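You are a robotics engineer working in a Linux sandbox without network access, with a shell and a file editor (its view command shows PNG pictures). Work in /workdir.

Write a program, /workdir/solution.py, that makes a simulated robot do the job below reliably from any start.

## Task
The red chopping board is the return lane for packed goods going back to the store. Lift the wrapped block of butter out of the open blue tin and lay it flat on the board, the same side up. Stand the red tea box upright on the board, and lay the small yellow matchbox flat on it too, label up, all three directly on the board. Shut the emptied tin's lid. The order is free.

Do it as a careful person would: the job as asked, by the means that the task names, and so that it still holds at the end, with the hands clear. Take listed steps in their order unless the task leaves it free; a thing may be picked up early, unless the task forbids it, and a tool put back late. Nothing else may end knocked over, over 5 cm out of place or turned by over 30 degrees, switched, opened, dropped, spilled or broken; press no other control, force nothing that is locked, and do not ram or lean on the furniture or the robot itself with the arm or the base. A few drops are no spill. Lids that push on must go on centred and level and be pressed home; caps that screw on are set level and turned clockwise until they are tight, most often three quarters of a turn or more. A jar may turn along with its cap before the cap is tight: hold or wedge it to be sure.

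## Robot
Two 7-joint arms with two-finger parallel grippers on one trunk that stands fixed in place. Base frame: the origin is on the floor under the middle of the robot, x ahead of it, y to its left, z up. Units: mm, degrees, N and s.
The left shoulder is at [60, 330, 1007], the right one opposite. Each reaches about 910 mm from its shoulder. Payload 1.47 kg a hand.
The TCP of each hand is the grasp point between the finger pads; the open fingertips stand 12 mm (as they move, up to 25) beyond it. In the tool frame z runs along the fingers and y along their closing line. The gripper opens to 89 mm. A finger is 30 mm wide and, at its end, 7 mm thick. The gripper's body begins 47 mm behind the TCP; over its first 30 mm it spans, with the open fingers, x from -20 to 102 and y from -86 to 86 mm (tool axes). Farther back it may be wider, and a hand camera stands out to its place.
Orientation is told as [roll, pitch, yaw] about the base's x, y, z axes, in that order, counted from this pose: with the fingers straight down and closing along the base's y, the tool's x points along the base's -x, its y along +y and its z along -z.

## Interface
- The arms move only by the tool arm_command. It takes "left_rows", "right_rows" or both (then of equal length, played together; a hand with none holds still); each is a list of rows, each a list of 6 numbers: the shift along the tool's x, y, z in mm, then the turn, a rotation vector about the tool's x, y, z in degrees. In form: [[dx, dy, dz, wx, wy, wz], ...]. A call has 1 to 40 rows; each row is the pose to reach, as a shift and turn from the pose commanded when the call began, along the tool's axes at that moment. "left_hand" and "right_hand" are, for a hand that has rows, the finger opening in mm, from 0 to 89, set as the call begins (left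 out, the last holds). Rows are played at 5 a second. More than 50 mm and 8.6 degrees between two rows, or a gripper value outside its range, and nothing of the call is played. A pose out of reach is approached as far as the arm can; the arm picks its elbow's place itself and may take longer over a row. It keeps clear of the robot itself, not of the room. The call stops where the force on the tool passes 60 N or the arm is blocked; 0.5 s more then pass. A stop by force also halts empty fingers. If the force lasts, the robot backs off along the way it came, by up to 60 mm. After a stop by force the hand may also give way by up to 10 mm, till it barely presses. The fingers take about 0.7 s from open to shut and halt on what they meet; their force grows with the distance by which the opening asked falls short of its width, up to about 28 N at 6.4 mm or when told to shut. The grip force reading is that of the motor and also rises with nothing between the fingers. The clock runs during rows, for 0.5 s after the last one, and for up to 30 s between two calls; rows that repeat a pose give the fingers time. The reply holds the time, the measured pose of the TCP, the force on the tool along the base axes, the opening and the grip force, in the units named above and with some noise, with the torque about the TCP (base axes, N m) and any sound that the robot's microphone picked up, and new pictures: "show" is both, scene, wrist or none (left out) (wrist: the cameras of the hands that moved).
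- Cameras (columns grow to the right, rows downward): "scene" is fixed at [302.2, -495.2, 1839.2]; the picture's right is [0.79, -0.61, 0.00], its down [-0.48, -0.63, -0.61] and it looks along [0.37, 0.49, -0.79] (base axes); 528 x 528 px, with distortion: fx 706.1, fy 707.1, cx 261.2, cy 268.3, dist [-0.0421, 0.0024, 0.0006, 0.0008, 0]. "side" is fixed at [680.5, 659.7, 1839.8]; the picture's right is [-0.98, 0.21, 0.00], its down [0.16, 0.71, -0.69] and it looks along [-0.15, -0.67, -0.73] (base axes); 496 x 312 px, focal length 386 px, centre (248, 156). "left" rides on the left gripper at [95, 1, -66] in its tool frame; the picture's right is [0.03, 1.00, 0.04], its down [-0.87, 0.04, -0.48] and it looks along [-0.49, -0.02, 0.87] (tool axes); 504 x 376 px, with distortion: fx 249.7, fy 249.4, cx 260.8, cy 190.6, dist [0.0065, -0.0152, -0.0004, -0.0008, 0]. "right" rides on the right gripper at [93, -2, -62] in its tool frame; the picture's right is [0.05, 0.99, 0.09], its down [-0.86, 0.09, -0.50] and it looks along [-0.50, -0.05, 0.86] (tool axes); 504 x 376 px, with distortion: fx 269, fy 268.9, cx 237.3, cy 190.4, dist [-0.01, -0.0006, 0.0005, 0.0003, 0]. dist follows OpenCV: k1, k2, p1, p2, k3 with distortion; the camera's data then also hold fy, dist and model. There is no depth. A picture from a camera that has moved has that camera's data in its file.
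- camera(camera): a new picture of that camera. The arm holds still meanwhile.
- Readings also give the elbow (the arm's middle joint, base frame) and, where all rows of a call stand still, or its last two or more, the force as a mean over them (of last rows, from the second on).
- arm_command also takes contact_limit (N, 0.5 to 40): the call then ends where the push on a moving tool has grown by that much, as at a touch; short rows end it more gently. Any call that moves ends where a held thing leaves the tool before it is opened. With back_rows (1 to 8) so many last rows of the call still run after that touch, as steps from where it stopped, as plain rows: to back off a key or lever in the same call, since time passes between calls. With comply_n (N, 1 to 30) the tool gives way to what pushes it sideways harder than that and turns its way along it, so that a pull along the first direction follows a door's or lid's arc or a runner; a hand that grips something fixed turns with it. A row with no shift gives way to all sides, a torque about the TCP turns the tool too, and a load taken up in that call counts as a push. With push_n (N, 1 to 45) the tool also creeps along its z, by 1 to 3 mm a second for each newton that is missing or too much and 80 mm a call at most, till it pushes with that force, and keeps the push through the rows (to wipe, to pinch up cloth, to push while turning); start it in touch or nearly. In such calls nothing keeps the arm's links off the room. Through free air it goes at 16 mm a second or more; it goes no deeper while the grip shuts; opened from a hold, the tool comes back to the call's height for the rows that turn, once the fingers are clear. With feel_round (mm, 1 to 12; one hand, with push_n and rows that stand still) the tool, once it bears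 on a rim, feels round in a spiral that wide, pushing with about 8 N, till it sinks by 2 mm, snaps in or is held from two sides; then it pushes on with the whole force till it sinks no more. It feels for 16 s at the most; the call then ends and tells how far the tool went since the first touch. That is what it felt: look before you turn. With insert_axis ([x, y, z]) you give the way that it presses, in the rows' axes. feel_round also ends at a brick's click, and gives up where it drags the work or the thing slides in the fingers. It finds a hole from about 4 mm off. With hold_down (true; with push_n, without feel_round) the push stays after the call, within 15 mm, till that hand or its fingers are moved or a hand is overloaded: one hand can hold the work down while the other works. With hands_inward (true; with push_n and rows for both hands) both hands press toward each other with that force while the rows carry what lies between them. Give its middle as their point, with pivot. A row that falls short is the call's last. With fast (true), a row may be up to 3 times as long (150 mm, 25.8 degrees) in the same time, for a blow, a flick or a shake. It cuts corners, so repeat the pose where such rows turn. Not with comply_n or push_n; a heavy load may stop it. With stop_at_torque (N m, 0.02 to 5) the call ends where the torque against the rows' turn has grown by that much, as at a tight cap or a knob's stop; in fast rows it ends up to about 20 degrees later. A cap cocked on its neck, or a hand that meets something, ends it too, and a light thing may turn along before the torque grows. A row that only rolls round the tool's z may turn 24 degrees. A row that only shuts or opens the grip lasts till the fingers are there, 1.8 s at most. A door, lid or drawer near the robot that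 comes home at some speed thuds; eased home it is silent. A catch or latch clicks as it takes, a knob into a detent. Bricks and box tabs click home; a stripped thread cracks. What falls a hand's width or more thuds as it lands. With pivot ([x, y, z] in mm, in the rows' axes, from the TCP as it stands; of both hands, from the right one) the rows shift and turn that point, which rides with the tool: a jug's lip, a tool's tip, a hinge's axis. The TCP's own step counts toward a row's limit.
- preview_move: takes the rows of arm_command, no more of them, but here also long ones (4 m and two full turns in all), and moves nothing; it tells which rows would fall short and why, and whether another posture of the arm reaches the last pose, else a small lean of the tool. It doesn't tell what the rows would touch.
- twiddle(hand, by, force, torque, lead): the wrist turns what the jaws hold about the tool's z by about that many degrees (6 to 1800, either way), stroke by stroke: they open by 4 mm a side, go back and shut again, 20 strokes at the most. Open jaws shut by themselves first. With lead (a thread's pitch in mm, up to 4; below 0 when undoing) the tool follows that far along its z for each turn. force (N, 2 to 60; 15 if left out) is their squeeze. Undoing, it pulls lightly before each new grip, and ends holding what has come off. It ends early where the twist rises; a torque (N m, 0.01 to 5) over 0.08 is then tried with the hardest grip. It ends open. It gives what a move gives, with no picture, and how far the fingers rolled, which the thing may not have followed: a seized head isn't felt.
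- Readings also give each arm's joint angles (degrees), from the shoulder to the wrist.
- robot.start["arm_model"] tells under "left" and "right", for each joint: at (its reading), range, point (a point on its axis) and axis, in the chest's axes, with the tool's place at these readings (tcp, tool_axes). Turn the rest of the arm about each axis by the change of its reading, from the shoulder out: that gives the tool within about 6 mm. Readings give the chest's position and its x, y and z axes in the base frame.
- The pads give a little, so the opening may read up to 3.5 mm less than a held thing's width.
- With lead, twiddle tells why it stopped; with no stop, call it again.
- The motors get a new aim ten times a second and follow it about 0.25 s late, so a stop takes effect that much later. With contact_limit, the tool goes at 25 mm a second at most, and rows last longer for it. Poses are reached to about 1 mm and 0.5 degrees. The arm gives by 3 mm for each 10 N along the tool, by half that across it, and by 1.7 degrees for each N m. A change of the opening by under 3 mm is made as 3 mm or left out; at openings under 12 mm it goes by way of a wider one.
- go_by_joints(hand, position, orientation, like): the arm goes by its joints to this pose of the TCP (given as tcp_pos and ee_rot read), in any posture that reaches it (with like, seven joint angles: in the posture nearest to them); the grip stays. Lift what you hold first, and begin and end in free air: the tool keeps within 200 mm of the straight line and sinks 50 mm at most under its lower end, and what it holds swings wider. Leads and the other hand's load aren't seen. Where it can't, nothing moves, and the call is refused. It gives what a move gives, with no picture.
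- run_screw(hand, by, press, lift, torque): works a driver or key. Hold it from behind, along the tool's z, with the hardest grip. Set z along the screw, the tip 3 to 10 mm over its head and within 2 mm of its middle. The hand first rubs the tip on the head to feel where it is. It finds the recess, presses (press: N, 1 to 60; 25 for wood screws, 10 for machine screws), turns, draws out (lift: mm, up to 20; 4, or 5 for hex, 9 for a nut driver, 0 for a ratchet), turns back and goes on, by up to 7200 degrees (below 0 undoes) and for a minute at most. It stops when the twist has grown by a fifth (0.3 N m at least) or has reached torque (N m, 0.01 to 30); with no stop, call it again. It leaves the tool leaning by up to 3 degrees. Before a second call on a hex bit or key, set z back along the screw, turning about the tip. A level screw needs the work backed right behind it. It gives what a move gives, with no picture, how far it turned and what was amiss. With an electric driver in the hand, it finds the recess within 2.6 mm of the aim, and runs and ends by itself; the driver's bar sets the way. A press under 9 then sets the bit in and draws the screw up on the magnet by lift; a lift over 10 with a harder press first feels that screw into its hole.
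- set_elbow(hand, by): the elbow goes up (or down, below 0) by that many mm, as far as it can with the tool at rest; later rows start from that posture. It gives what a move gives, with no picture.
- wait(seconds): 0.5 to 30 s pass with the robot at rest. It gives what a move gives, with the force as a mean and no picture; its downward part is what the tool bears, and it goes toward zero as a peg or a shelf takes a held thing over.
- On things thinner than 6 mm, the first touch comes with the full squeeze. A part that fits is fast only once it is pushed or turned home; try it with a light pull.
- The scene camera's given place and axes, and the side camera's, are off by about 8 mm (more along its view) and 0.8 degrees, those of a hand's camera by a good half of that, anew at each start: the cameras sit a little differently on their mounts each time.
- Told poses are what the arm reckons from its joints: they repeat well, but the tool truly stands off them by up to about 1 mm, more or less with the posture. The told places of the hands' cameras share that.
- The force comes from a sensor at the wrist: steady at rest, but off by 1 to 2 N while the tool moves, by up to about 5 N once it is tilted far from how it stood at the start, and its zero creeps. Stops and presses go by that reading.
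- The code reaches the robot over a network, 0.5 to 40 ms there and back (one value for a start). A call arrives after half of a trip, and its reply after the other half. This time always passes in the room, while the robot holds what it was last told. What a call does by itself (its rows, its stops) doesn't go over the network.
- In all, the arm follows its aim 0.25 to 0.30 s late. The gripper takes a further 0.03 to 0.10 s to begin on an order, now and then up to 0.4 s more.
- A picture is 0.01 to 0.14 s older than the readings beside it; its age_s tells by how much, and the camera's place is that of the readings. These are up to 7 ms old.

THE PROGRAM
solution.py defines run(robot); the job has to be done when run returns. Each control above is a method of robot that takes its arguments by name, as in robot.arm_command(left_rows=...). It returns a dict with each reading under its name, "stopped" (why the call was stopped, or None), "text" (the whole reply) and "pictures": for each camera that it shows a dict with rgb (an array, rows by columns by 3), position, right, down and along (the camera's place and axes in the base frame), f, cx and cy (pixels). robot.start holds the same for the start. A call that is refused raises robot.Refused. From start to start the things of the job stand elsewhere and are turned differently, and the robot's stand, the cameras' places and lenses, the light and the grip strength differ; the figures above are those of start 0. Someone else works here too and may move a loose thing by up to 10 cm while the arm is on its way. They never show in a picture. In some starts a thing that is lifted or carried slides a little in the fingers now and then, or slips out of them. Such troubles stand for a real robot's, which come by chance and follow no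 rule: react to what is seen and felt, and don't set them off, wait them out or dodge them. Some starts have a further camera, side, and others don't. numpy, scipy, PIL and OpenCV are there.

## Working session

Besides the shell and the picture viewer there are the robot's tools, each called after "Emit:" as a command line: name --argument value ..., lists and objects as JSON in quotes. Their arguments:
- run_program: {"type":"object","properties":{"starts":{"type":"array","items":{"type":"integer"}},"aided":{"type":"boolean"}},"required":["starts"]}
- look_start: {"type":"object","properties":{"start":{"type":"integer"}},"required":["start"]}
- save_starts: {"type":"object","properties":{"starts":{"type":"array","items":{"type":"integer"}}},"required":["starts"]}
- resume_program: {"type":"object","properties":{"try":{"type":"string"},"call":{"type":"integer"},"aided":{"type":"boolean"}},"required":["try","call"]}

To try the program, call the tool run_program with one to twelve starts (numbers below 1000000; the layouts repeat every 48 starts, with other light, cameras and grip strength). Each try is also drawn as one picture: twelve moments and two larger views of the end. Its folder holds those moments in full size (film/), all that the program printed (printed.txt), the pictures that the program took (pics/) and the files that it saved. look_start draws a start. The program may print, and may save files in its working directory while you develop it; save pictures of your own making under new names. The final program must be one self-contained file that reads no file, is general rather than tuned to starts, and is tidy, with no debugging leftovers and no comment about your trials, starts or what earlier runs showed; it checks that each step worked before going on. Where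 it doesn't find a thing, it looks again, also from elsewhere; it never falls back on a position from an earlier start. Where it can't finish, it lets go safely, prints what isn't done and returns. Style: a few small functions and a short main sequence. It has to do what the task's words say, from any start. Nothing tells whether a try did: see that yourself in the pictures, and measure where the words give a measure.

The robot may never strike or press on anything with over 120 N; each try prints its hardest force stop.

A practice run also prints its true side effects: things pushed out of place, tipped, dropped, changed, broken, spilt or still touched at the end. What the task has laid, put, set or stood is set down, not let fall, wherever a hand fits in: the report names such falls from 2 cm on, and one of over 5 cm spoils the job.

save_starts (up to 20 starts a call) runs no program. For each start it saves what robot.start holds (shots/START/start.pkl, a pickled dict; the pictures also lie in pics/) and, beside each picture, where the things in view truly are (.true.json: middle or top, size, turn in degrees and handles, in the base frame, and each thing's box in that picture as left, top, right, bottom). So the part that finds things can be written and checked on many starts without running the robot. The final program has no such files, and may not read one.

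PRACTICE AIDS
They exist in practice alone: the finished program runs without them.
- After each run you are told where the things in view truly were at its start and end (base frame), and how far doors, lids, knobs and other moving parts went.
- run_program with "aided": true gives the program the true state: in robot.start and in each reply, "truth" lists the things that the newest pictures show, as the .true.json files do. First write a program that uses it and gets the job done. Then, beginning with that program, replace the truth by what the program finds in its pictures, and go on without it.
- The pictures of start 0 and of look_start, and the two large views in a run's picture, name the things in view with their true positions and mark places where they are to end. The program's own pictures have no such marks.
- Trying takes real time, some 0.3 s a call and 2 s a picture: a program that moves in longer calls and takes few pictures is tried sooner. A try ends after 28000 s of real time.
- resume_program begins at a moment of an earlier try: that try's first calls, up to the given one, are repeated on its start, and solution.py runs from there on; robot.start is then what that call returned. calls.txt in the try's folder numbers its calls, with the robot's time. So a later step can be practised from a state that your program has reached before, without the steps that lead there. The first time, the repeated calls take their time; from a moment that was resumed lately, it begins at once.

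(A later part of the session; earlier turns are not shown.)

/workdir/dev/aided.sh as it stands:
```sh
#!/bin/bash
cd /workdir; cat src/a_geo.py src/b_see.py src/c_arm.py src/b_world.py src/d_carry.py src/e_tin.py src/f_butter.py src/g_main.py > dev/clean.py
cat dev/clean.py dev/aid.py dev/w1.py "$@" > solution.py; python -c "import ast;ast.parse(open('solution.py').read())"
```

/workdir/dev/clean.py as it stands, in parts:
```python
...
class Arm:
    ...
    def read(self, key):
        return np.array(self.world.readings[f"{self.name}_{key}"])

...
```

Emit:
run_program --starts '[174,178,163,194,195,196,197,198,199,200,201,202]' --aided true

```text
start 174: the program ran to its end; ended at 521 s after 247 calls; force stops 0; side effects: none; picture: runs/109_start174/film.png
truly, at the start (base frame, mm): butter middle [756.0, -269.0, 922.0], turned 9.0 degrees; chopping board middle [793.0, 55.0, 906.0], turned -179.0 degrees; tea box middle [581.0, 5.0, 960.0], turned 105.0 degrees; matchbox middle [551.0, 216.0, 908.0], turned -127.0 degrees; pantry tin lid middle [830.0, -282.0, 1067.0], turned to 96.5 degrees (shut 0.0, open 105.0); matchbox tray middle [551.0, 216.0, 905.0], slid to 0.0 (shut 0.0, open 38.0)
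truly, at the end (base frame, mm): butter middle [754.0, -43.0, 930.0], turned -179.0 degrees; chopping board middle [794.0, 54.0, 906.0], turned -179.0 degrees; tea box middle [765.0, 184.0, 972.0], turned -179.0 degrees; matchbox middle [752.0, 48.0, 920.0], turned -14.0 degrees; pantry tin lid middle [743.0, -278.0, 1004.0], turned to -0.0 degrees (shut 0.0, open 105.0); mate cup middle [637.0, 365.0, 947.0], turned -120.0 degrees; kettle lid middle [621.0, 599.0, 1050.0], turned 157.0 degrees; stove kettle middle [636.0, 621.0, 1019.0], turned -123.0 degrees; gas cooker oven knob middle [407.0, 517.0, 834.0], turned to -0.0 degrees (shut 0.0, open 210.0); pantry tin middle [744.0, -278.0, 950.0], turned -93.0 degrees
truly, parts that move: pantry tin lid turns from 0 (shut) to 105 (open) degrees: 96.5 at the start, -0 to 105 on the way, -0 at the end; matchbox tray slides from 0 (shut) to 38 (open) mm: 0 at the start, 0 to 0 on the way, 0 at the end; gas cooker oven knob turns from 0 (shut) to 210 (open) degrees: -0 at the start, -0 to -0 on the way, -0 at the end; gas cooker small ring knob turns from 0 (shut) to 160 (open) degrees: 0 at the start, 0 to 0 on the way, 0 at the end
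bring_to_board: stopped in row 8 (left hand): the held thing left the tool; the commanded pose is now the measured one
Done.
t=521 calls 247

start 178: the program ran to its end; ended at 533 s after 240 calls; force stops 0; side effects: none; picture: runs/109_start178/film.png
truly, at the start (base frame, mm): butter middle [669.0, -189.0, 924.0], turned -175.0 degrees; chopping board middle [752.0, 123.0, 908.0], turned -180.0 degrees; tea box middle [495.0, 17.0, 962.0], turned -160.0 degrees; matchbox middle [510.0, 336.0, 910.0], turned 40.0 degrees; pantry tin lid middle [743.0, -168.0, 1069.0], turned to 98.3 degrees (shut 0.0, open 105.0)
truly, at the end (base frame, mm): 
truly, parts that move: pantry tin lid turns from 0 (shut) to 105 (open) degrees: 98.3 at the start, -0 to 105 on the way, -0 at the end; matchbox tray slides from 0 (shut) to 38 (open) mm: 0 at the start, 0 to 0 on the way, 0 at the end
Done.
t=533 calls 240

start 163: the program ran to its end; ended at 510 s after 233 calls; force stops 0; side effects: none; picture: runs/109_start163/film.png
truly, at the start (base frame, mm): 
truly, at the end (base frame, mm): 
truly, parts that move: pantry tin lid turns from 0 (shut) to 105 (open) degrees: 103.7 at the start, -0 to 105 on the way, -0 at the end; matchbox tray slides from 0 (shut) to 38 (open) mm: 0 at the start, 0 to 0 on the way, 0 at the end; gas cooker oven knob turns from 0 (shut) to 210 (open) degrees: -0 at the start, -0 to -0 on the way, -0 at the end; gas cooker small ring knob turns from 0 (shut) to 160 (open) degrees: -0 at the start, -0 to -0 on the way, -0 at the end
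Done.
t=510 calls 233

start 194: the program ran to its end; ended at 858 s after 413 calls; force stops 0; side effects: none; picture: runs/109_start194/film.png
truly, at the start (base frame, mm): 
truly, at the end (base frame, mm): 
truly, parts that move: pantry tin lid turns from 0 (shut) to 105 (open) degrees: 87.3 at the start, -0 to 105 on the way, -0 at the end; matchbox tray slides from 0 (shut) to 38 (open) mm: 0 at the start, 0 to 0.3 on the way, 0.3 at the end; gas cooker oven knob turns from 0 (shut) to 210 (open) degrees: 0 at the start, 0 to 0 on the way, 0 at the end
bring_to_board: stopped in row 11 (left hand): the held thing left the tool; the commanded pose is now the measured one
bring_to_board: the tea box is not to be seen
bring_to_board: stopped in row 6 (left hand): the held thing left the tool; the commanded pose is now the measured one
bring_to_board: stopped in row 9 (left hand): the held thing left the tool; the commanded pose is now the measured one
bring_to_board: stopped in row 6 (left hand): the held thing left the tool; the commanded pose is now the measured one
Done.
t=858 calls 413

start 195: the program ran to its end; ended at 414 s after 195 calls; force stops 0; side effects: none; picture: runs/109_start195/film.png
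truly, at the start (base frame, mm): butter middle [682.0, -317.0, 917.0], turned -117.0 degrees; chopping board middle [768.0, -11.0, 901.0], turned -178.0 degrees; tea box middle [539.0, -27.0, 955.0], turned 95.0 degrees; matchbox middle [587.0, 218.0, 903.0], turned 4.0 degrees; pantry tin lid middle [743.0, -305.0, 1062.0], turned to 79.6 degrees (shut 0.0, open 105.0)
truly, at the end (base frame, mm): 
truly, parts that move: pantry tin lid turns from 0 (shut) to 105 (open) degrees: 79.6 at the start, -0 to 101.8 on the way, -0 at the end; matchbox tray slides from 0 (shut) to 38 (open) mm: 0 at the start, 0 to 0 on the way, 0 at the end; gas cooker oven knob turns from 0 (shut) to 210 (open) degrees: 0 at the start, 0 to 0 on the way, 0 at the end
Done.
t=414 calls 195

start 196: the program ran to its end; ended at 429 s after 200 calls; force stops 1, the hardest at 60 N; side effects: none; picture: runs/109_start196/film.png
truly, at the start (base frame, mm): butter middle [760.0, -139.0, 927.0], turned 44.0 degrees; chopping board middle [777.0, 186.0, 911.0], turned -175.0 degrees; tea box middle [595.0, -167.0, 965.0], turned 76.0 degrees; matchbox middle [519.0, 172.0, 913.0], turned 54.0 degrees; pantry tin lid middle [821.0, -131.0, 1072.0], turned to 88.6 degrees (shut 0.0, open 105.0); matchbox tray middle [519.0, 172.0, 910.0], slid to 0.0 (shut 0.0, open 38.0)
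truly, at the end (base frame, mm): butter middle [764.0, 89.0, 935.0], turned 170.0 degrees; chopping board middle [777.0, 185.0, 911.0], turned -175.0 degrees; tea box middle [746.0, 312.0, 977.0], turned -175.0 degrees; matchbox middle [743.0, 177.0, 925.0], turned -10.0 degrees; pantry tin lid middle [754.0, -131.0, 1009.0], turned to -0.0 degrees (shut 0.0, open 105.0); mate cup middle [537.0, 468.0, 952.0], turned 129.0 degrees; coffee cup middle [829.0, 332.0, 1400.0], turned -146.0 degrees
truly, parts that move: pantry tin lid turns from 0 (shut) to 105 (open) degrees: 88.6 at the start, -0 to 101.8 on the way, -0 at the end; matchbox tray slides from 0 (shut) to 38 (open) mm: 0 at the start, 0 to 0 on the way, 0 at the end
Done.
t=429 calls 200

start 197: the program ran to its end; ended at 466 s after 214 calls; force stops 0; side effects: none; picture: runs/109_start197/film.png
truly, at the start (base frame, mm): butter middle [664.0, -237.0, 914.0], turned 175.0 degrees; chopping board middle [730.0, 104.0, 898.0], turned 176.0 degrees; tea box middle [495.0, -176.0, 952.0], turned -80.0 degrees; matchbox middle [528.0, 365.0, 900.0], turned -7.0 degrees; pantry tin lid middle [712.0, -222.0, 1058.0], turned to 78.1 degrees (shut 0.0, open 105.0)
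truly, at the end (base frame, mm): 
truly, parts that move: pantry tin lid turns from 0 (shut) to 105 (open) degrees: 78.1 at the start, -0 to 105 on the way, -0 at the end; matchbox tray slides from 0 (shut) to 38 (open) mm: 0 at the start, 0 to 0 on the way, 0 at the end
Done.
t=466 calls 214

start 198: the program ran to its end; ended at 585 s after 264 calls; force stops 0; side effects: none; picture: runs/109_start198/film.png
truly, at the start (base frame, mm): butter middle [615.0, 327.0, 924.0], turned -21.0 degrees; chopping board middle [489.0, 595.0, 908.0], turned -145.0 degrees; tea box middle [389.0, 331.0, 962.0], turned 79.0 degrees; matchbox middle [284.0, 473.0, 910.0], turned -115.0 degrees; pantry tin lid middle [676.0, 398.0, 1068.0], turned to 99.1 degrees (shut 0.0, open 105.0); matchbox tray middle [284.0, 473.0, 907.0], slid to 0.0 (shut 0.0, open 38.0)
truly, at the end (base frame, mm): 
truly, parts that move: pantry tin lid turns from 0 (shut) to 105 (open) degrees: 99.1 at the start, -0 to 103.9 on the way, -0 at the end; matchbox tray slides from 0 (shut) to 38 (open) mm: 0 at the start, 0 to 0 on the way, 0 at the end
bring_to_board: the butter is not to be seen
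Done.
t=585 calls 264

start 199: the program ran to its end; ended at 449 s after 215 calls; force stops 0; side effects: none; picture: runs/109_start199/film.png
truly, at the start (base frame, mm): butter middle [367.0, -594.0, 919.0], turned 156.0 degrees; chopping board middle [628.0, -473.0, 903.0], turned 134.0 degrees; tea box middle [353.0, -400.0, 957.0], turned 12.0 degrees; matchbox middle [421.0, -299.0, 905.0], turned -26.0 degrees; pantry tin lid middle [415.0, -664.0, 1063.0], turned to 101.3 degrees (shut 0.0, open 105.0); matchbox tray middle [421.0, -299.0, 903.0], slid to 0.0 (shut 0.0, open 38.0)
truly, at the end (base frame, mm): 
truly, parts that move: pantry tin lid turns from 0 (shut) to 105 (open) degrees: 101.3 at the start, -0 to 101.9 on the way, -0 at the end; matchbox tray slides from 0 (shut) to 38 (open) mm: 0 at the start, 0 to 0 on the way, 0 at the end
bring_to_board: stopped in row 12 (right hand): the held thing left the tool; the commanded pose is now the measured one
Done.
t=449 calls 215

start 200: the program ran to its end; ended at 445 s after 207 calls; force stops 0; side effects: none; picture: runs/109_start200/film.png
truly, at the start (base frame, mm): butter middle [686.0, -170.0, 922.0], turned 180.0 degrees; chopping board middle [769.0, 144.0, 906.0], turned 179.0 degrees; tea box middle [511.0, 36.0, 960.0], turned -139.0 degrees; matchbox middle [568.0, 223.0, 908.0], turned -102.0 degrees; pantry tin lid middle [752.0, -161.0, 1067.0], turned to 81.3 degrees (shut 0.0, open 105.0); matchbox tray middle [568.0, 223.0, 905.0], slid to 0.0 (shut 0.0, open 38.0)
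truly, at the end (base frame, mm): 
truly, parts that move: pantry tin lid turns from 0 (shut) to 105 (open) degrees: 81.3 at the start, -0 to 103.3 on the way, -0 at the end; matchbox tray slides from 0 (shut) to 38 (open) mm: 0 at the start, 0 to 0 on the way, 0 at the end
Done.
t=446 calls 207

start 201: the program ran to its end; ended at 461 s after 220 calls; force stops 0; side effects: none; picture: runs/109_start201/film.png
truly, at the start (base frame, mm): butter middle [709.0, -240.0, 921.0], turned -30.0 degrees; chopping board middle [805.0, 90.0, 905.0], turned 179.0 degrees; tea box middle [510.0, -53.0, 959.0], turned -129.0 degrees; matchbox middle [522.0, 120.0, 907.0], turned -37.0 degrees; pantry tin lid middle [766.0, -248.0, 1066.0], turned to 77.0 degrees (shut 0.0, open 105.0); matchbox tray middle [522.0, 120.0, 905.0], slid to 0.0 (shut 0.0, open 38.0)
truly, at the end (base frame, mm): butter middle [758.0, -14.0, 929.0], turned 179.0 degrees; chopping board middle [805.0, 90.0, 905.0], turned 179.0 degrees; tea box middle [781.0, 212.0, 971.0], turned 179.0 degrees; matchbox middle [761.0, 77.0, 919.0], turned -1.0 degrees; pantry tin lid middle [714.0, -237.0, 1004.0], turned to -0.0 degrees (shut 0.0, open 105.0); mate cup middle [674.0, 434.0, 947.0], turned -154.0 degrees; pantry tin middle [715.0, -238.0, 949.0], turned -102.0 degrees
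truly, parts that move: pantry tin lid turns from 0 (shut) to 105 (open) degrees: 77 at the start, -0 to 101.6 on the way, -0 at the end; matchbox tray slides from 0 (shut) to 38 (open) mm: 0 at the start, 0 to 0 on the way, 0 at the end; gas cooker oven knob turns from 0 (shut) to 210 (open) degrees: -0 at the start, -0 to -0 on the way, -0 at the end
Done.
t=461 calls 220

start 202: the program ran to its end; ended at 620 s after 290 calls; force stops 0; side effects: none; picture: runs/109_start202/film.png
truly, at the start (base frame, mm): butter middle [698.0, -264.0, 928.0], turned 166.0 degrees; chopping board middle [774.0, 4.0, 912.0], turned 170.0 degrees; tea box middle [544.0, 78.0, 966.0], turned -165.0 degrees; matchbox middle [553.0, 208.0, 914.0], turned 144.0 degrees; pantry tin lid middle [776.0, -289.0, 1072.0], turned to 100.2 degrees (shut 0.0, open 105.0); matchbox tray middle [553.0, 208.0, 911.0], slid to 0.0 (shut 0.0, open 38.0)
truly, at the end (base frame, mm): 
truly, parts that move: pantry tin lid turns from 0 (shut) to 105 (open) degrees: 100.2 at the start, -0 to 102.2 on the way, -0 at the end; matchbox tray slides from 0 (shut) to 38 (open) mm: 0 at the start, 0 to 0 on the way, 0 at the end; gas cooker oven knob turns from 0 (shut) to 210 (open) degrees: -0 at the start, -0 to -0 on the way, -0 at the end
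bring_to_board: stopped in row 11 (left hand): the held thing left the tool; the commanded pose is now the measured one
bring_to_board: stopped in row 6 (left hand): the held thing left the tool; the commanded pose is now the measured one
Done.
t=620 calls 290
```

```bash
cd /workdir; for d in runs/109_start*; do echo "$(basename $d) $(grep "grip " $d/trace.txt | sed 's/ *grip //' | tr '\n' '|')"; done; cat dev/ends.py; python dev/ends.py 109
```

```text
109_start163 matchbox 35 38.0 18.9|tea box 67 69.2 7.4|butter 48 50.0 9.7|butter 48 50.0 7.6|
109_start174 tea box 67 68.8 8.0|tea box 67 69.7 10.2|matchbox 35 38.0 18.3|butter 49 50.8 9.1|butter 48 50.4 9.4|
109_start178 tea box 67 68.8 7.3|matchbox 35 38.0 18.0|butter 48 50.0 7.9|butter 48 50.0 7.9|
109_start194 matchbox 35 37.9 18.8|tea box 67 68.8 7.5|tea box 67 69.1 6.0|butter 48 50.4 10.2|butter 48 50.4 9.7|butter 48 50.4 10.3|butter 47 49.9 13.0|butter 47 49.9 11.9|
109_start195 matchbox 35 38.0 18.8|tea box 67 69.6 6.4|butter 49 52.1 7.9|butter 49 52.1 8.4|
109_start196 tea box 67 69.6 4.6|matchbox 33 38.0 20.7|butter 49 53.5 8.2|butter 49 53.1 8.5|
109_start197 tea box 67 69.2 5.8|matchbox 52 54.9 17.2|butter 49 53.2 11.0|butter 49 53.2 11.5|
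109_start198 tea box 67 69.2 5.1|matchbox 35 38.0 17.5|butter 47 50.0 8.4|butter 47 50.0 7.6|
109_start199 tea box 67 69.5 6.8|matchbox 33 38.1 19.3|butter 47 49.9 9.2|butter 48 49.9 7.1|
109_start200 matchbox 35 38.2 18.3|tea box 67 69.1 10.3|butter 49 51.1 11.6|butter 49 51.1 12.0|
109_start201 tea box 67 69.4 7.4|tea box 67 69.4 7.9|matchbox 35 38.1 18.5|butter 49 53.1 15.8|butter 49 53.1 15.6|
109_start202 tea box 67 68.9 4.3|tea box 67 69.3 7.3|tea box 67 68.2 4.0|matchbox 35 38.1 19.0|butter 49 52.5 13.0|butter 49 52.5 13.1|
# sheet of the end views
import sys,glob,cv2,numpy as np
ims=[]
for d in sorted(sum((glob.glob(f'/workdir/runs/{a}' if '_' in a else f'/workdir/runs/{a}_*') for a in sys.argv[1:]),[])):
    f=cv2.imread(d+'/film.png')
    if f is None: continue
    im=f[600:,120:520].copy(); cv2.putText(im,d.split('_')[-1],(5,25),0,0.8,(0,255,255),2); ims.append(im)
ims+=[0*ims[0]]*(-len(ims)%4)
cv2.imwrite('/tmp/ends.png',np.vstack([np.hstack(ims[i:i+4]) for i in range(0,len(ims),4)]))
```

View /tmp/ends.png

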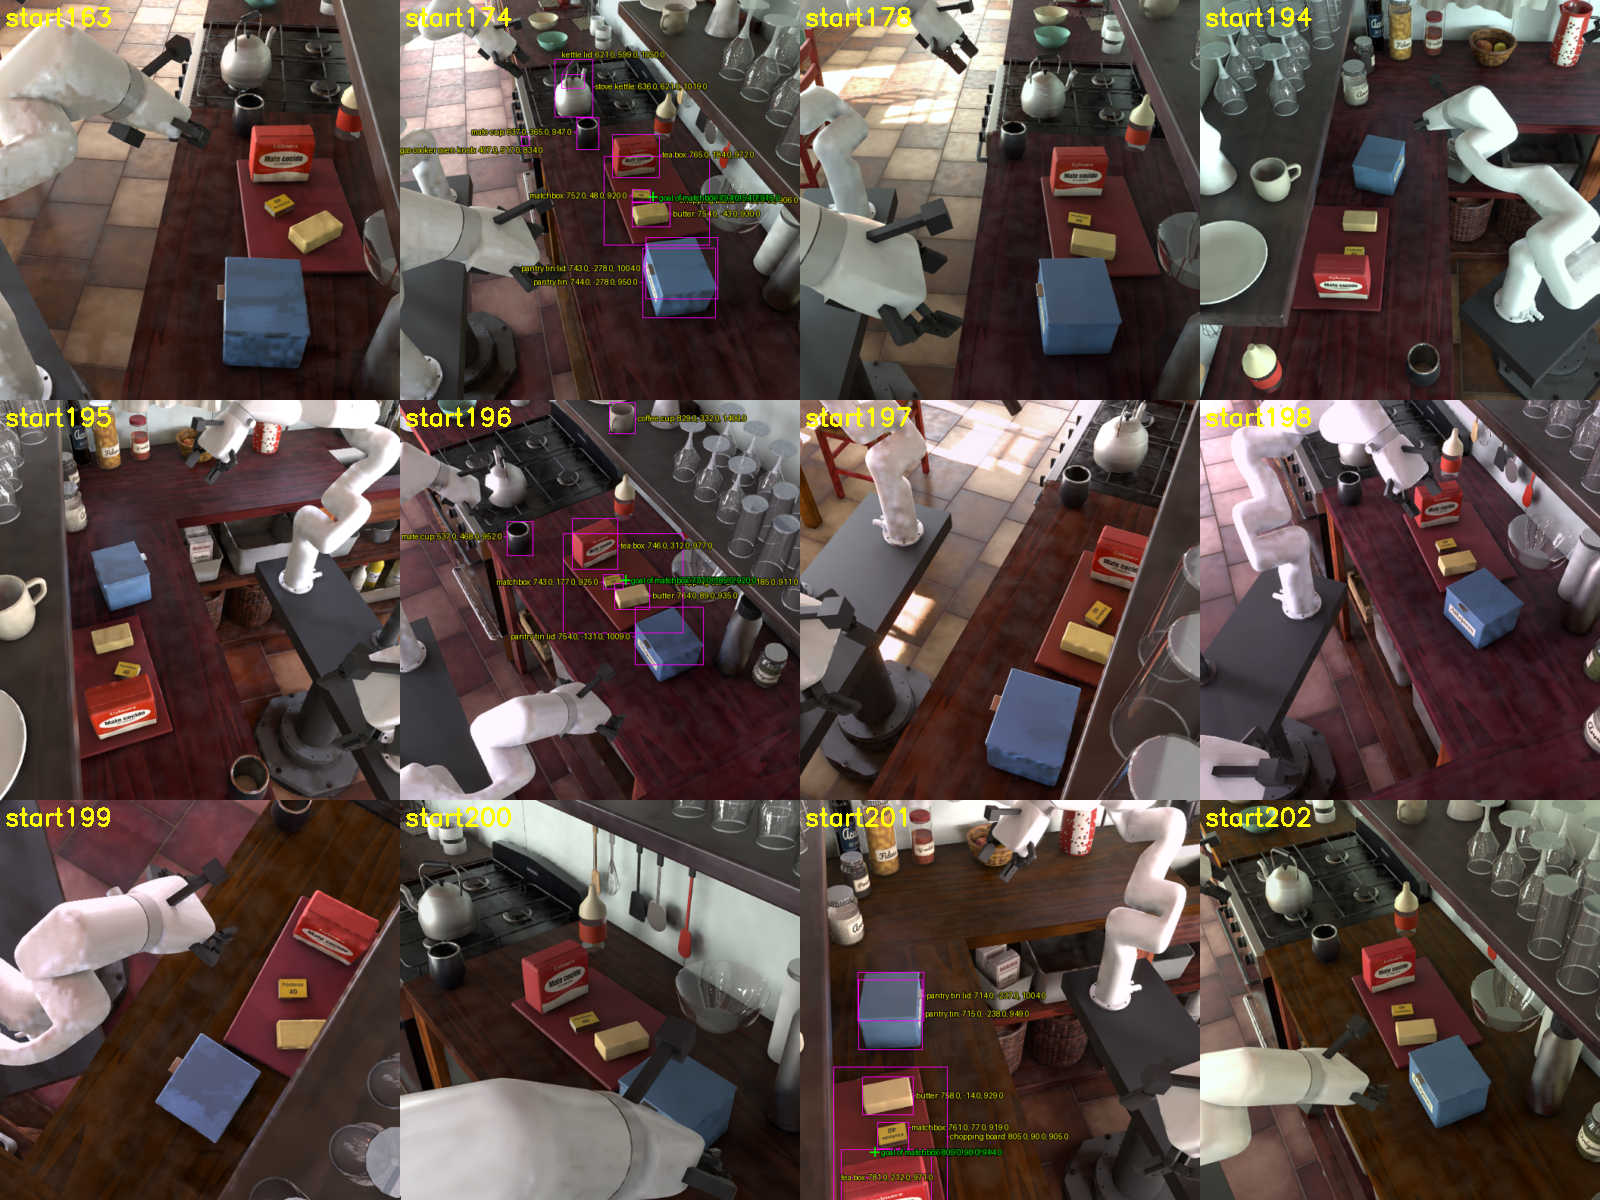

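```bash
cd /workdir; dev/aided.sh; cp dev/clean.py solution.py; grep -n "truth\|open(\|pickle\|print(" solution.py; python -m pyflakes solution.py 2>&1 | head; python - <<'E'
import re
s=open('/workdir/solution.py').read()
print('triple blank lines:',len(re.findall(r'\n{4,}',s)))
s=re.sub(r'\n{4,}','\n\n\n',s); open('/workdir/solution.py','w').write(s)
import ast
t=ast.parse(s)
defs=[n.name for n in ast.walk(t) if isinstance(n,(ast.FunctionDef,ast.ClassDef))]
print('unused:',[d for d in defs if len(re.findall(r'\b'+d+r'\b',s))<2])
E
wc -l solution.py; cp solution.py dev/final1.py
```

```text
1277:            print(f"{step.__name__}: {trouble}")
1304:        print("Nothing is done: the things were not found.")
1316:            print("Done.")
1318:    print("Not done:", "; ".join(left_undone(world)))
python3.13: No module named pyflakes
triple blank lines: 1
unused: ['run']
1317 solution.py
```

Emit:
run_program --starts '[36,37,38,39,40,41,42,43,44,45,46,47]' --aided false

```text
start 36: the program ran to its end; ended at 467 s after 224 calls; force stops 0; side effects: none; picture: runs/110_start36/film.png
truly, at the start (base frame, mm): butter middle [671.0, -278.0, 928.0], turned -111.0 degrees; chopping board middle [797.0, 29.0, 912.0], turned 166.0 degrees; tea box middle [530.0, -77.0, 966.0], turned 48.0 degrees; matchbox middle [597.0, 153.0, 914.0], turned -142.0 degrees; pantry tin lid middle [747.0, -255.0, 1073.0], turned to 94.3 degrees (shut 0.0, open 105.0)
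truly, at the end (base frame, mm): 
truly, parts that move: pantry tin lid turns from 0 (shut) to 105 (open) degrees: 94.3 at the start, -0 to 102.3 on the way, -0 at the end; matchbox tray slides from 0 (shut) to 38 (open) mm: 0 at the start, 0 to 0 on the way, 0 at the end; gas cooker oven knob turns from 0 (shut) to 210 (open) degrees: 0 at the start, 0 to 0 on the way, 0 at the end
Done.

start 37: the program ran to its end; ended at 484 s after 221 calls; force stops 0; side effects: none; picture: runs/110_start37/film.png
truly, at the start (base frame, mm): butter middle [704.0, -248.0, 920.0], turned -95.0 degrees; chopping board middle [733.0, 72.0, 904.0], turned -169.0 degrees; tea box middle [520.0, -220.0, 958.0], turned 85.0 degrees; matchbox middle [625.0, 307.0, 906.0], turned -151.0 degrees; pantry tin lid middle [771.0, -270.0, 1064.0], turned to 102.6 degrees (shut 0.0, open 105.0)
truly, at the end (base frame, mm): 
truly, parts that move: pantry tin lid turns from 0 (shut) to 105 (open) degrees: 102.6 at the start, -0 to 105 on the way, -0 at the end; matchbox tray slides from 0 (shut) to 38 (open) mm: 0 at the start, 0 to 0 on the way, 0 at the end; gas cooker oven knob turns from 0 (shut) to 210 (open) degrees: 0 at the start, 0 to 0 on the way, 0 at the end; gas cooker small ring knob turns from 0 (shut) to 160 (open) degrees: 0 at the start, 0 to 0 on the way, 0 at the end
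Done.

start 38: the program ran to its end; ended at 404 s after 195 calls; force stops 0; side effects: none; picture: runs/110_start38/film.png
truly, at the start (base frame, mm): butter middle [673.0, -243.0, 924.0], turned 118.0 degrees; chopping board middle [759.0, 38.0, 908.0], turned 164.0 degrees; tea box middle [549.0, 184.0, 962.0], turned -50.0 degrees; matchbox middle [756.0, 289.0, 910.0], turned -51.0 degrees; pantry tin lid middle [716.0, -269.0, 1068.0], turned to 76.4 degrees (shut 0.0, open 105.0)
truly, at the end (base frame, mm): 
truly, parts that move: pantry tin lid turns from 0 (shut) to 105 (open) degrees: 76.4 at the start, -0 to 101.3 on the way, -0 at the end; matchbox tray slides from 0 (shut) to 38 (open) mm: 0 at the start, 0 to 0 on the way, 0 at the end; gas cooker oven knob turns from 0 (shut) to 210 (open) degrees: -0 at the start, -0 to -0 on the way, -0 at the end
Done.

start 39: the program ran to its end; ended at 465 s after 216 calls; force stops 0; side effects: none; picture: runs/110_start39/film.png
truly, at the start (base frame, mm): butter middle [699.0, -83.0, 918.0], turned 3.0 degrees; chopping board middle [718.0, 197.0, 902.0], turned -165.0 degrees; tea box middle [499.0, 34.0, 956.0], turned -86.0 degrees; matchbox middle [476.0, 372.0, 904.0], turned 13.0 degrees; pantry tin lid middle [751.0, -99.0, 1062.0], turned to 77.4 degrees (shut 0.0, open 105.0)
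truly, at the end (base frame, mm): butter middle [708.0, 86.0, 926.0], turned 164.0 degrees; chopping board middle [718.0, 197.0, 902.0], turned -165.0 degrees; tea box middle [666.0, 308.0, 968.0], turned 15.0 degrees; matchbox middle [681.0, 187.0, 916.0], turned -16.0 degrees; pantry tin lid middle [684.0, -107.0, 1000.0], turned to -0.0 degrees (shut 0.0, open 105.0); mate cup middle [543.0, 509.0, 943.0], turned 167.0 degrees; coffee cup middle [770.0, 360.0, 1391.0], turned -143.0 degrees; kettle lid middle [499.0, 719.0, 1046.0], turned -153.0 degrees; matchbox tray middle [681.0, 187.0, 913.0], slid to 0.0 (shut 0.0, open 38.0)
truly, parts that move: pantry tin lid turns from 0 (shut) to 105 (open) degrees: 77.4 at the start, -0 to 101.5 on the way, -0 at the end; matchbox tray slides from 0 (shut) to 38 (open) mm: 0 at the start, 0 to 0 on the way, 0 at the end; gas cooker oven knob turns from 0 (shut) to 210 (open) degrees: -0 at the start, -0 to -0 on the way, -0 at the end; gas cooker small ring knob turns from 0 (shut) to 160 (open) degrees: -0 at the start, -0 to -0 on the way, -0 at the end
Done.

start 40: the program ran to its end; ended at 590 s after 271 calls; force stops 0; side effects: none; picture: runs/110_start40/film.png
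truly, at the start (base frame, mm): butter middle [781.0, -304.0, 930.0], turned 9.0 degrees; chopping board middle [789.0, 21.0, 914.0], turned -169.0 degrees; tea box middle [595.0, -183.0, 968.0], turned 90.0 degrees; matchbox middle [529.0, 254.0, 916.0], turned -104.0 degrees; pantry tin lid middle [832.0, -278.0, 1075.0], turned to 85.0 degrees (shut 0.0, open 105.0); matchbox tray middle [529.0, 254.0, 913.0], slid to 0.0 (shut 0.0, open 38.0)
truly, at the end (base frame, mm): butter middle [782.0, -88.0, 938.0], turned -154.0 degrees; chopping board middle [790.0, 21.0, 914.0], turned -169.0 degrees; tea box middle [742.0, 135.0, 980.0], turned -168.0 degrees; matchbox middle [750.0, -2.0, 928.0], turned -154.0 degrees; pantry tin lid middle [768.0, -286.0, 1012.0], turned to -0.0 degrees (shut 0.0, open 105.0); mate cup middle [553.0, 351.0, 955.0], turned 154.0 degrees; kettle lid middle [621.0, 621.0, 1058.0], turned -152.0 degrees; stove kettle middle [613.0, 646.0, 1027.0], turned -72.0 degrees; gas cooker oven knob middle [427.0, 493.0, 842.0], turned to -0.0 degrees (shut 0.0, open 210.0)
truly, parts that move: pantry tin lid turns from 0 (shut) to 105 (open) degrees: 85 at the start, -0 to 101.6 on the way, -0 at the end; matchbox tray slides from 0 (shut) to 38 (open) mm: 0 at the start, 0 to 0 on the way, 0 at the end; gas cooker oven knob turns from 0 (shut) to 210 (open) degrees: -0 at the start, -0 to -0 on the way, -0 at the end; gas cooker small ring knob turns from 0 (shut) to 160 (open) degrees: -0 at the start, -0 to -0 on the way, -0 at the end
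bring_to_board: stopped in row 8 (right hand): the held thing left the tool; the commanded pose is now the measured one
Done.

start 41: the program ran to its end; ended at 493 s after 244 calls; force stops 0; side effects: none; picture: runs/110_start41/film.png
truly, at the start (base frame, mm): butter middle [722.0, -278.0, 914.0], turned 36.0 degrees; chopping board middle [811.0, 56.0, 898.0], turned 172.0 degrees; tea box middle [548.0, -74.0, 952.0], turned -151.0 degrees; matchbox middle [609.0, 98.0, 900.0], turned 167.0 degrees; pantry tin lid middle [783.0, -279.0, 1060.0], turned to 85.0 degrees (shut 0.0, open 105.0)
truly, at the end (base frame, mm): 
truly, parts that move: pantry tin lid turns from 0 (shut) to 105 (open) degrees: 85 at the start, -0 to 101.3 on the way, -0 at the end; matchbox tray slides from 0 (shut) to 38 (open) mm: 0 at the start, 0 to 0 on the way, 0 at the end
bring_to_board: the butter did not come along
Done.

start 42: the program ran to its end; ended at 567 s after 254 calls; force stops 0; side effects: none; picture: runs/110_start42/film.png
truly, at the start (base frame, mm): butter middle [457.0, -573.0, 918.0], turned -22.0 degrees; chopping board middle [700.0, -403.0, 902.0], turned 123.0 degrees; tea box middle [508.0, -250.0, 956.0], turned 166.0 degrees; matchbox middle [613.0, -114.0, 904.0], turned 64.0 degrees; pantry tin lid middle [473.0, -635.0, 1063.0], turned to 80.0 degrees (shut 0.0, open 105.0)
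truly, at the end (base frame, mm): 
truly, parts that move: pantry tin lid turns from 0 (shut) to 105 (open) degrees: 80 at the start, 80 to 80 on the way, 80 at the end; matchbox tray slides from 0 (shut) to 38 (open) mm: 0 at the start, 0 to 0 on the way, 0 at the end
survey: the matchbox is nowhere to be seen
survey: the board is nowhere to be seen
survey: the matchbox is nowhere to be seen
survey: the board is nowhere to be seen
survey: the matchbox is nowhere to be seen
survey: the board is nowhere to be seen
Nothing is done: the things were not found.

start 43: the program ran to its end; ended at 648 s after 297 calls; force stops 0; side effects: none; picture: runs/110_start43/film.png
truly, at the start (base frame, mm): butter middle [691.0, -114.0, 926.0], turned -70.0 degrees; chopping board middle [716.0, 234.0, 910.0], turned -179.0 degrees; tea box middle [505.0, 158.0, 964.0], turned -106.0 degrees; matchbox middle [505.0, 451.0, 912.0], turned -60.0 degrees; pantry tin lid middle [742.0, -98.0, 1072.0], turned to 87.1 degrees (shut 0.0, open 105.0)
truly, at the end (base frame, mm): butter middle [691.0, 131.0, 934.0], turned 167.0 degrees; chopping board middle [716.0, 234.0, 910.0], turned -179.0 degrees; tea box middle [688.0, 354.0, 976.0], turned -180.0 degrees; matchbox middle [688.0, 236.0, 924.0], turned 165.0 degrees; pantry tin lid middle [660.0, -102.0, 1009.0], turned to -0.0 degrees (shut 0.0, open 105.0); mate cup middle [539.0, 546.0, 952.0], turned -170.0 degrees; coffee cup middle [767.0, 391.0, 1399.0], turned -144.0 degrees; matchbox tray middle [688.0, 236.0, 921.0], slid to 0.0 (shut 0.0, open 38.0)
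truly, parts that move: pantry tin lid turns from 0 (shut) to 105 (open) degrees: 87.1 at the start, -0 to 101.8 on the way, -0 at the end; matchbox tray slides from 0 (shut) to 38 (open) mm: 0 at the start, 0 to 0 on the way, 0 at the end; gas cooker oven knob turns from 0 (shut) to 210 (open) degrees: -0 at the start, -0 to -0 on the way, -0 at the end; gas cooker small ring knob turns from 0 (shut) to 160 (open) degrees: 0 at the start, 0 to 0 on the way, 0 at the end
bring_to_board: stopped in row 8 (left hand): the held thing left the tool; the commanded pose is now the measured one
bring_to_board: the fingers did not get round the butter
Done.

start 44: the program ran to its end; ended at 392 s after 186 calls; force stops 0; side effects: none; picture: runs/110_start44/film.png
truly, at the start (base frame, mm): butter middle [731.0, -177.0, 918.0], turned -154.0 degrees; chopping board middle [780.0, 137.0, 902.0], turned 177.0 degrees; tea box middle [571.0, -68.0, 956.0], turned 112.0 degrees; matchbox middle [503.0, 294.0, 904.0], turned 168.0 degrees; pantry tin lid middle [791.0, -168.0, 1063.0], turned to 82.1 degrees (shut 0.0, open 105.0)
truly, at the end (base frame, mm): butter middle [744.0, 34.0, 926.0], turned -18.0 degrees; chopping board middle [780.0, 136.0, 902.0], turned 177.0 degrees; tea box middle [756.0, 258.0, 968.0], turned 177.0 degrees; matchbox middle [734.0, 124.0, 916.0], turned 162.0 degrees; pantry tin lid middle [708.0, -159.0, 1000.0], turned to -0.0 degrees (shut 0.0, open 105.0); mate cup middle [635.0, 437.0, 943.0], turned 153.0 degrees; coffee cup middle [829.0, 297.0, 1391.0], turned -147.0 degrees
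truly, parts that move: pantry tin lid turns from 0 (shut) to 105 (open) degrees: 82.1 at the start, -0 to 101.5 on the way, -0 at the end; matchbox tray slides from 0 (shut) to 38 (open) mm: 0 at the start, 0 to 0 on the way, 0 at the end; gas cooker oven knob turns from 0 (shut) to 210 (open) degrees: -0 at the start, -0 to -0 on the way, -0 at the end; gas cooker small ring knob turns from 0 (shut) to 160 (open) degrees: -0 at the start, -0 to -0 on the way, -0 at the end
Done.

start 45: the program ran to its end; ended at 497 s after 227 calls; force stops 0; side effects: none; picture: runs/110_start45/film.png
truly, at the start (base frame, mm): butter middle [728.0, -204.0, 919.0], turned -97.0 degrees; chopping board middle [791.0, 97.0, 903.0], turned 176.0 degrees; tea box middle [567.0, 149.0, 957.0], turned 8.0 degrees; matchbox middle [686.0, 350.0, 905.0], turned 109.0 degrees; pantry tin lid middle [807.0, -173.0, 1065.0], turned to 91.9 degrees (shut 0.0, open 105.0)
truly, at the end (base frame, mm): butter middle [759.0, -8.0, 927.0], turned -19.0 degrees; chopping board middle [791.0, 97.0, 903.0], turned 176.0 degrees; tea box middle [775.0, 216.0, 969.0], turned -4.0 degrees; matchbox middle [752.0, 97.0, 917.0], turned -19.0 degrees; pantry tin lid middle [728.0, -197.0, 1002.0], turned to -0.0 degrees (shut 0.0, open 105.0); mate cup middle [619.0, 439.0, 945.0], turned -157.0 degrees; kettle lid middle [604.0, 696.0, 1047.0], turned -153.0 degrees
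truly, parts that move: pantry tin lid turns from 0 (shut) to 105 (open) degrees: 91.9 at the start, -0 to 105 on the way, -0 at the end; matchbox tray slides from 0 (shut) to 38 (open) mm: 0 at the start, 0 to 0 on the way, 0 at the end; gas cooker oven knob turns from 0 (shut) to 210 (open) degrees: -0 at the start, -0 to -0 on the way, -0 at the end; gas cooker small ring knob turns from 0 (shut) to 160 (open) degrees: -0 at the start, -0 to -0 on the way, -0 at the end
Done.

start 46: the program ran to its end; ended at 487 s after 222 calls; force stops 0; side effects: none; picture: runs/110_start46/film.png
truly, at the start (base frame, mm): butter middle [671.0, -123.0, 927.0], turned 131.0 degrees; chopping board middle [717.0, 219.0, 911.0], turned -170.0 degrees; tea box middle [537.0, -52.0, 965.0], turned -96.0 degrees; matchbox middle [515.0, 399.0, 913.0], turned 40.0 degrees; pantry tin lid middle [743.0, -104.0, 1073.0], turned to 90.9 degrees (shut 0.0, open 105.0); matchbox tray middle [515.0, 399.0, 911.0], slid to 0.0 (shut 0.0, open 38.0)
truly, at the end (base frame, mm): 
truly, parts that move: pantry tin lid turns from 0 (shut) to 105 (open) degrees: 90.9 at the start, -0 to 102.1 on the way, -0 at the end; matchbox tray slides from 0 (shut) to 38 (open) mm: 0 at the start, 0 to 0 on the way, 0 at the end
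Done.

start 47: the program ran to its end; ended at 435 s after 205 calls; force stops 0; side effects: none; picture: runs/110_start47/film.png
truly, at the start (base frame, mm): butter middle [708.0, -228.0, 930.0], turned -132.0 degrees; chopping board middle [765.0, 126.0, 914.0], turned -174.0 degrees; tea box middle [562.0, -134.0, 968.0], turned -17.0 degrees; matchbox middle [562.0, 60.0, 916.0], turned 91.0 degrees; pantry tin lid middle [782.0, -219.0, 1076.0], turned to 92.2 degrees (shut 0.0, open 105.0); matchbox tray middle [562.0, 60.0, 914.0], slid to 0.0 (shut 0.0, open 38.0)
truly, at the end (base frame, mm): butter middle [760.0, 23.0, 938.0], turned -9.0 degrees; chopping board middle [765.0, 126.0, 914.0], turned -174.0 degrees; tea box middle [732.0, 247.0, 980.0], turned 7.0 degrees; matchbox middle [734.0, 110.0, 928.0], turned 171.0 degrees; pantry tin lid middle [698.0, -212.0, 1013.0], turned to -0.0 degrees (shut 0.0, open 105.0); mate cup middle [497.0, 413.0, 956.0], turned 178.0 degrees; kettle lid middle [578.0, 678.0, 1058.0], turned -176.0 degrees; pantry tin middle [698.0, -212.0, 958.0], turned -96.0 degrees; coffee cup middle [816.0, 275.0, 1403.0], turned -146.0 degrees; stove kettle middle [580.0, 705.0, 1028.0], turned -96.0 degrees
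truly, parts that move: pantry tin lid turns from 0 (shut) to 105 (open) degrees: 92.2 at the start, -0 to 102.8 on the way, -0 at the end; matchbox tray slides from 0 (shut) to 38 (open) mm: 0 at the start, 0 to 0 on the way, 0 at the end
Done.
```

```bash
cd /workdir; python dev/ends.py 110; ls runs/110_start42 runs/110_start42/pics | head -60
```

```text
runs/110_start42:
calls.txt
film
film.png
pics
printed.txt
solution.py

runs/110_start42/pics:
000_left.json
000_left.png
000_right.json
000_right.png
000_scene.json
000_scene.png
000_side.json
000_side.png
001_scene.json
001_scene.png
002_right.json
002_right.png
003_left.json
003_left.png
004_side.json
004_side.png
011_right.json
011_right.png
015_left.json
015_left.png
018_left.json
018_left.png
022_right.json
022_right.png
025_right.json
025_right.png
029_left.json
029_left.png
033_right.json
033_right.png
036_right.json
036_right.png
039_scene.json
039_scene.png
040_right.json
040_right.png
041_left.json
041_left.png
042_side.json
042_side.png
045_right.json
045_right.png
048_right.json
048_right.png
054_left.json
054_left.png
061_right.json
061_right.png
068_left.json
068_left.png
075_right.json
```

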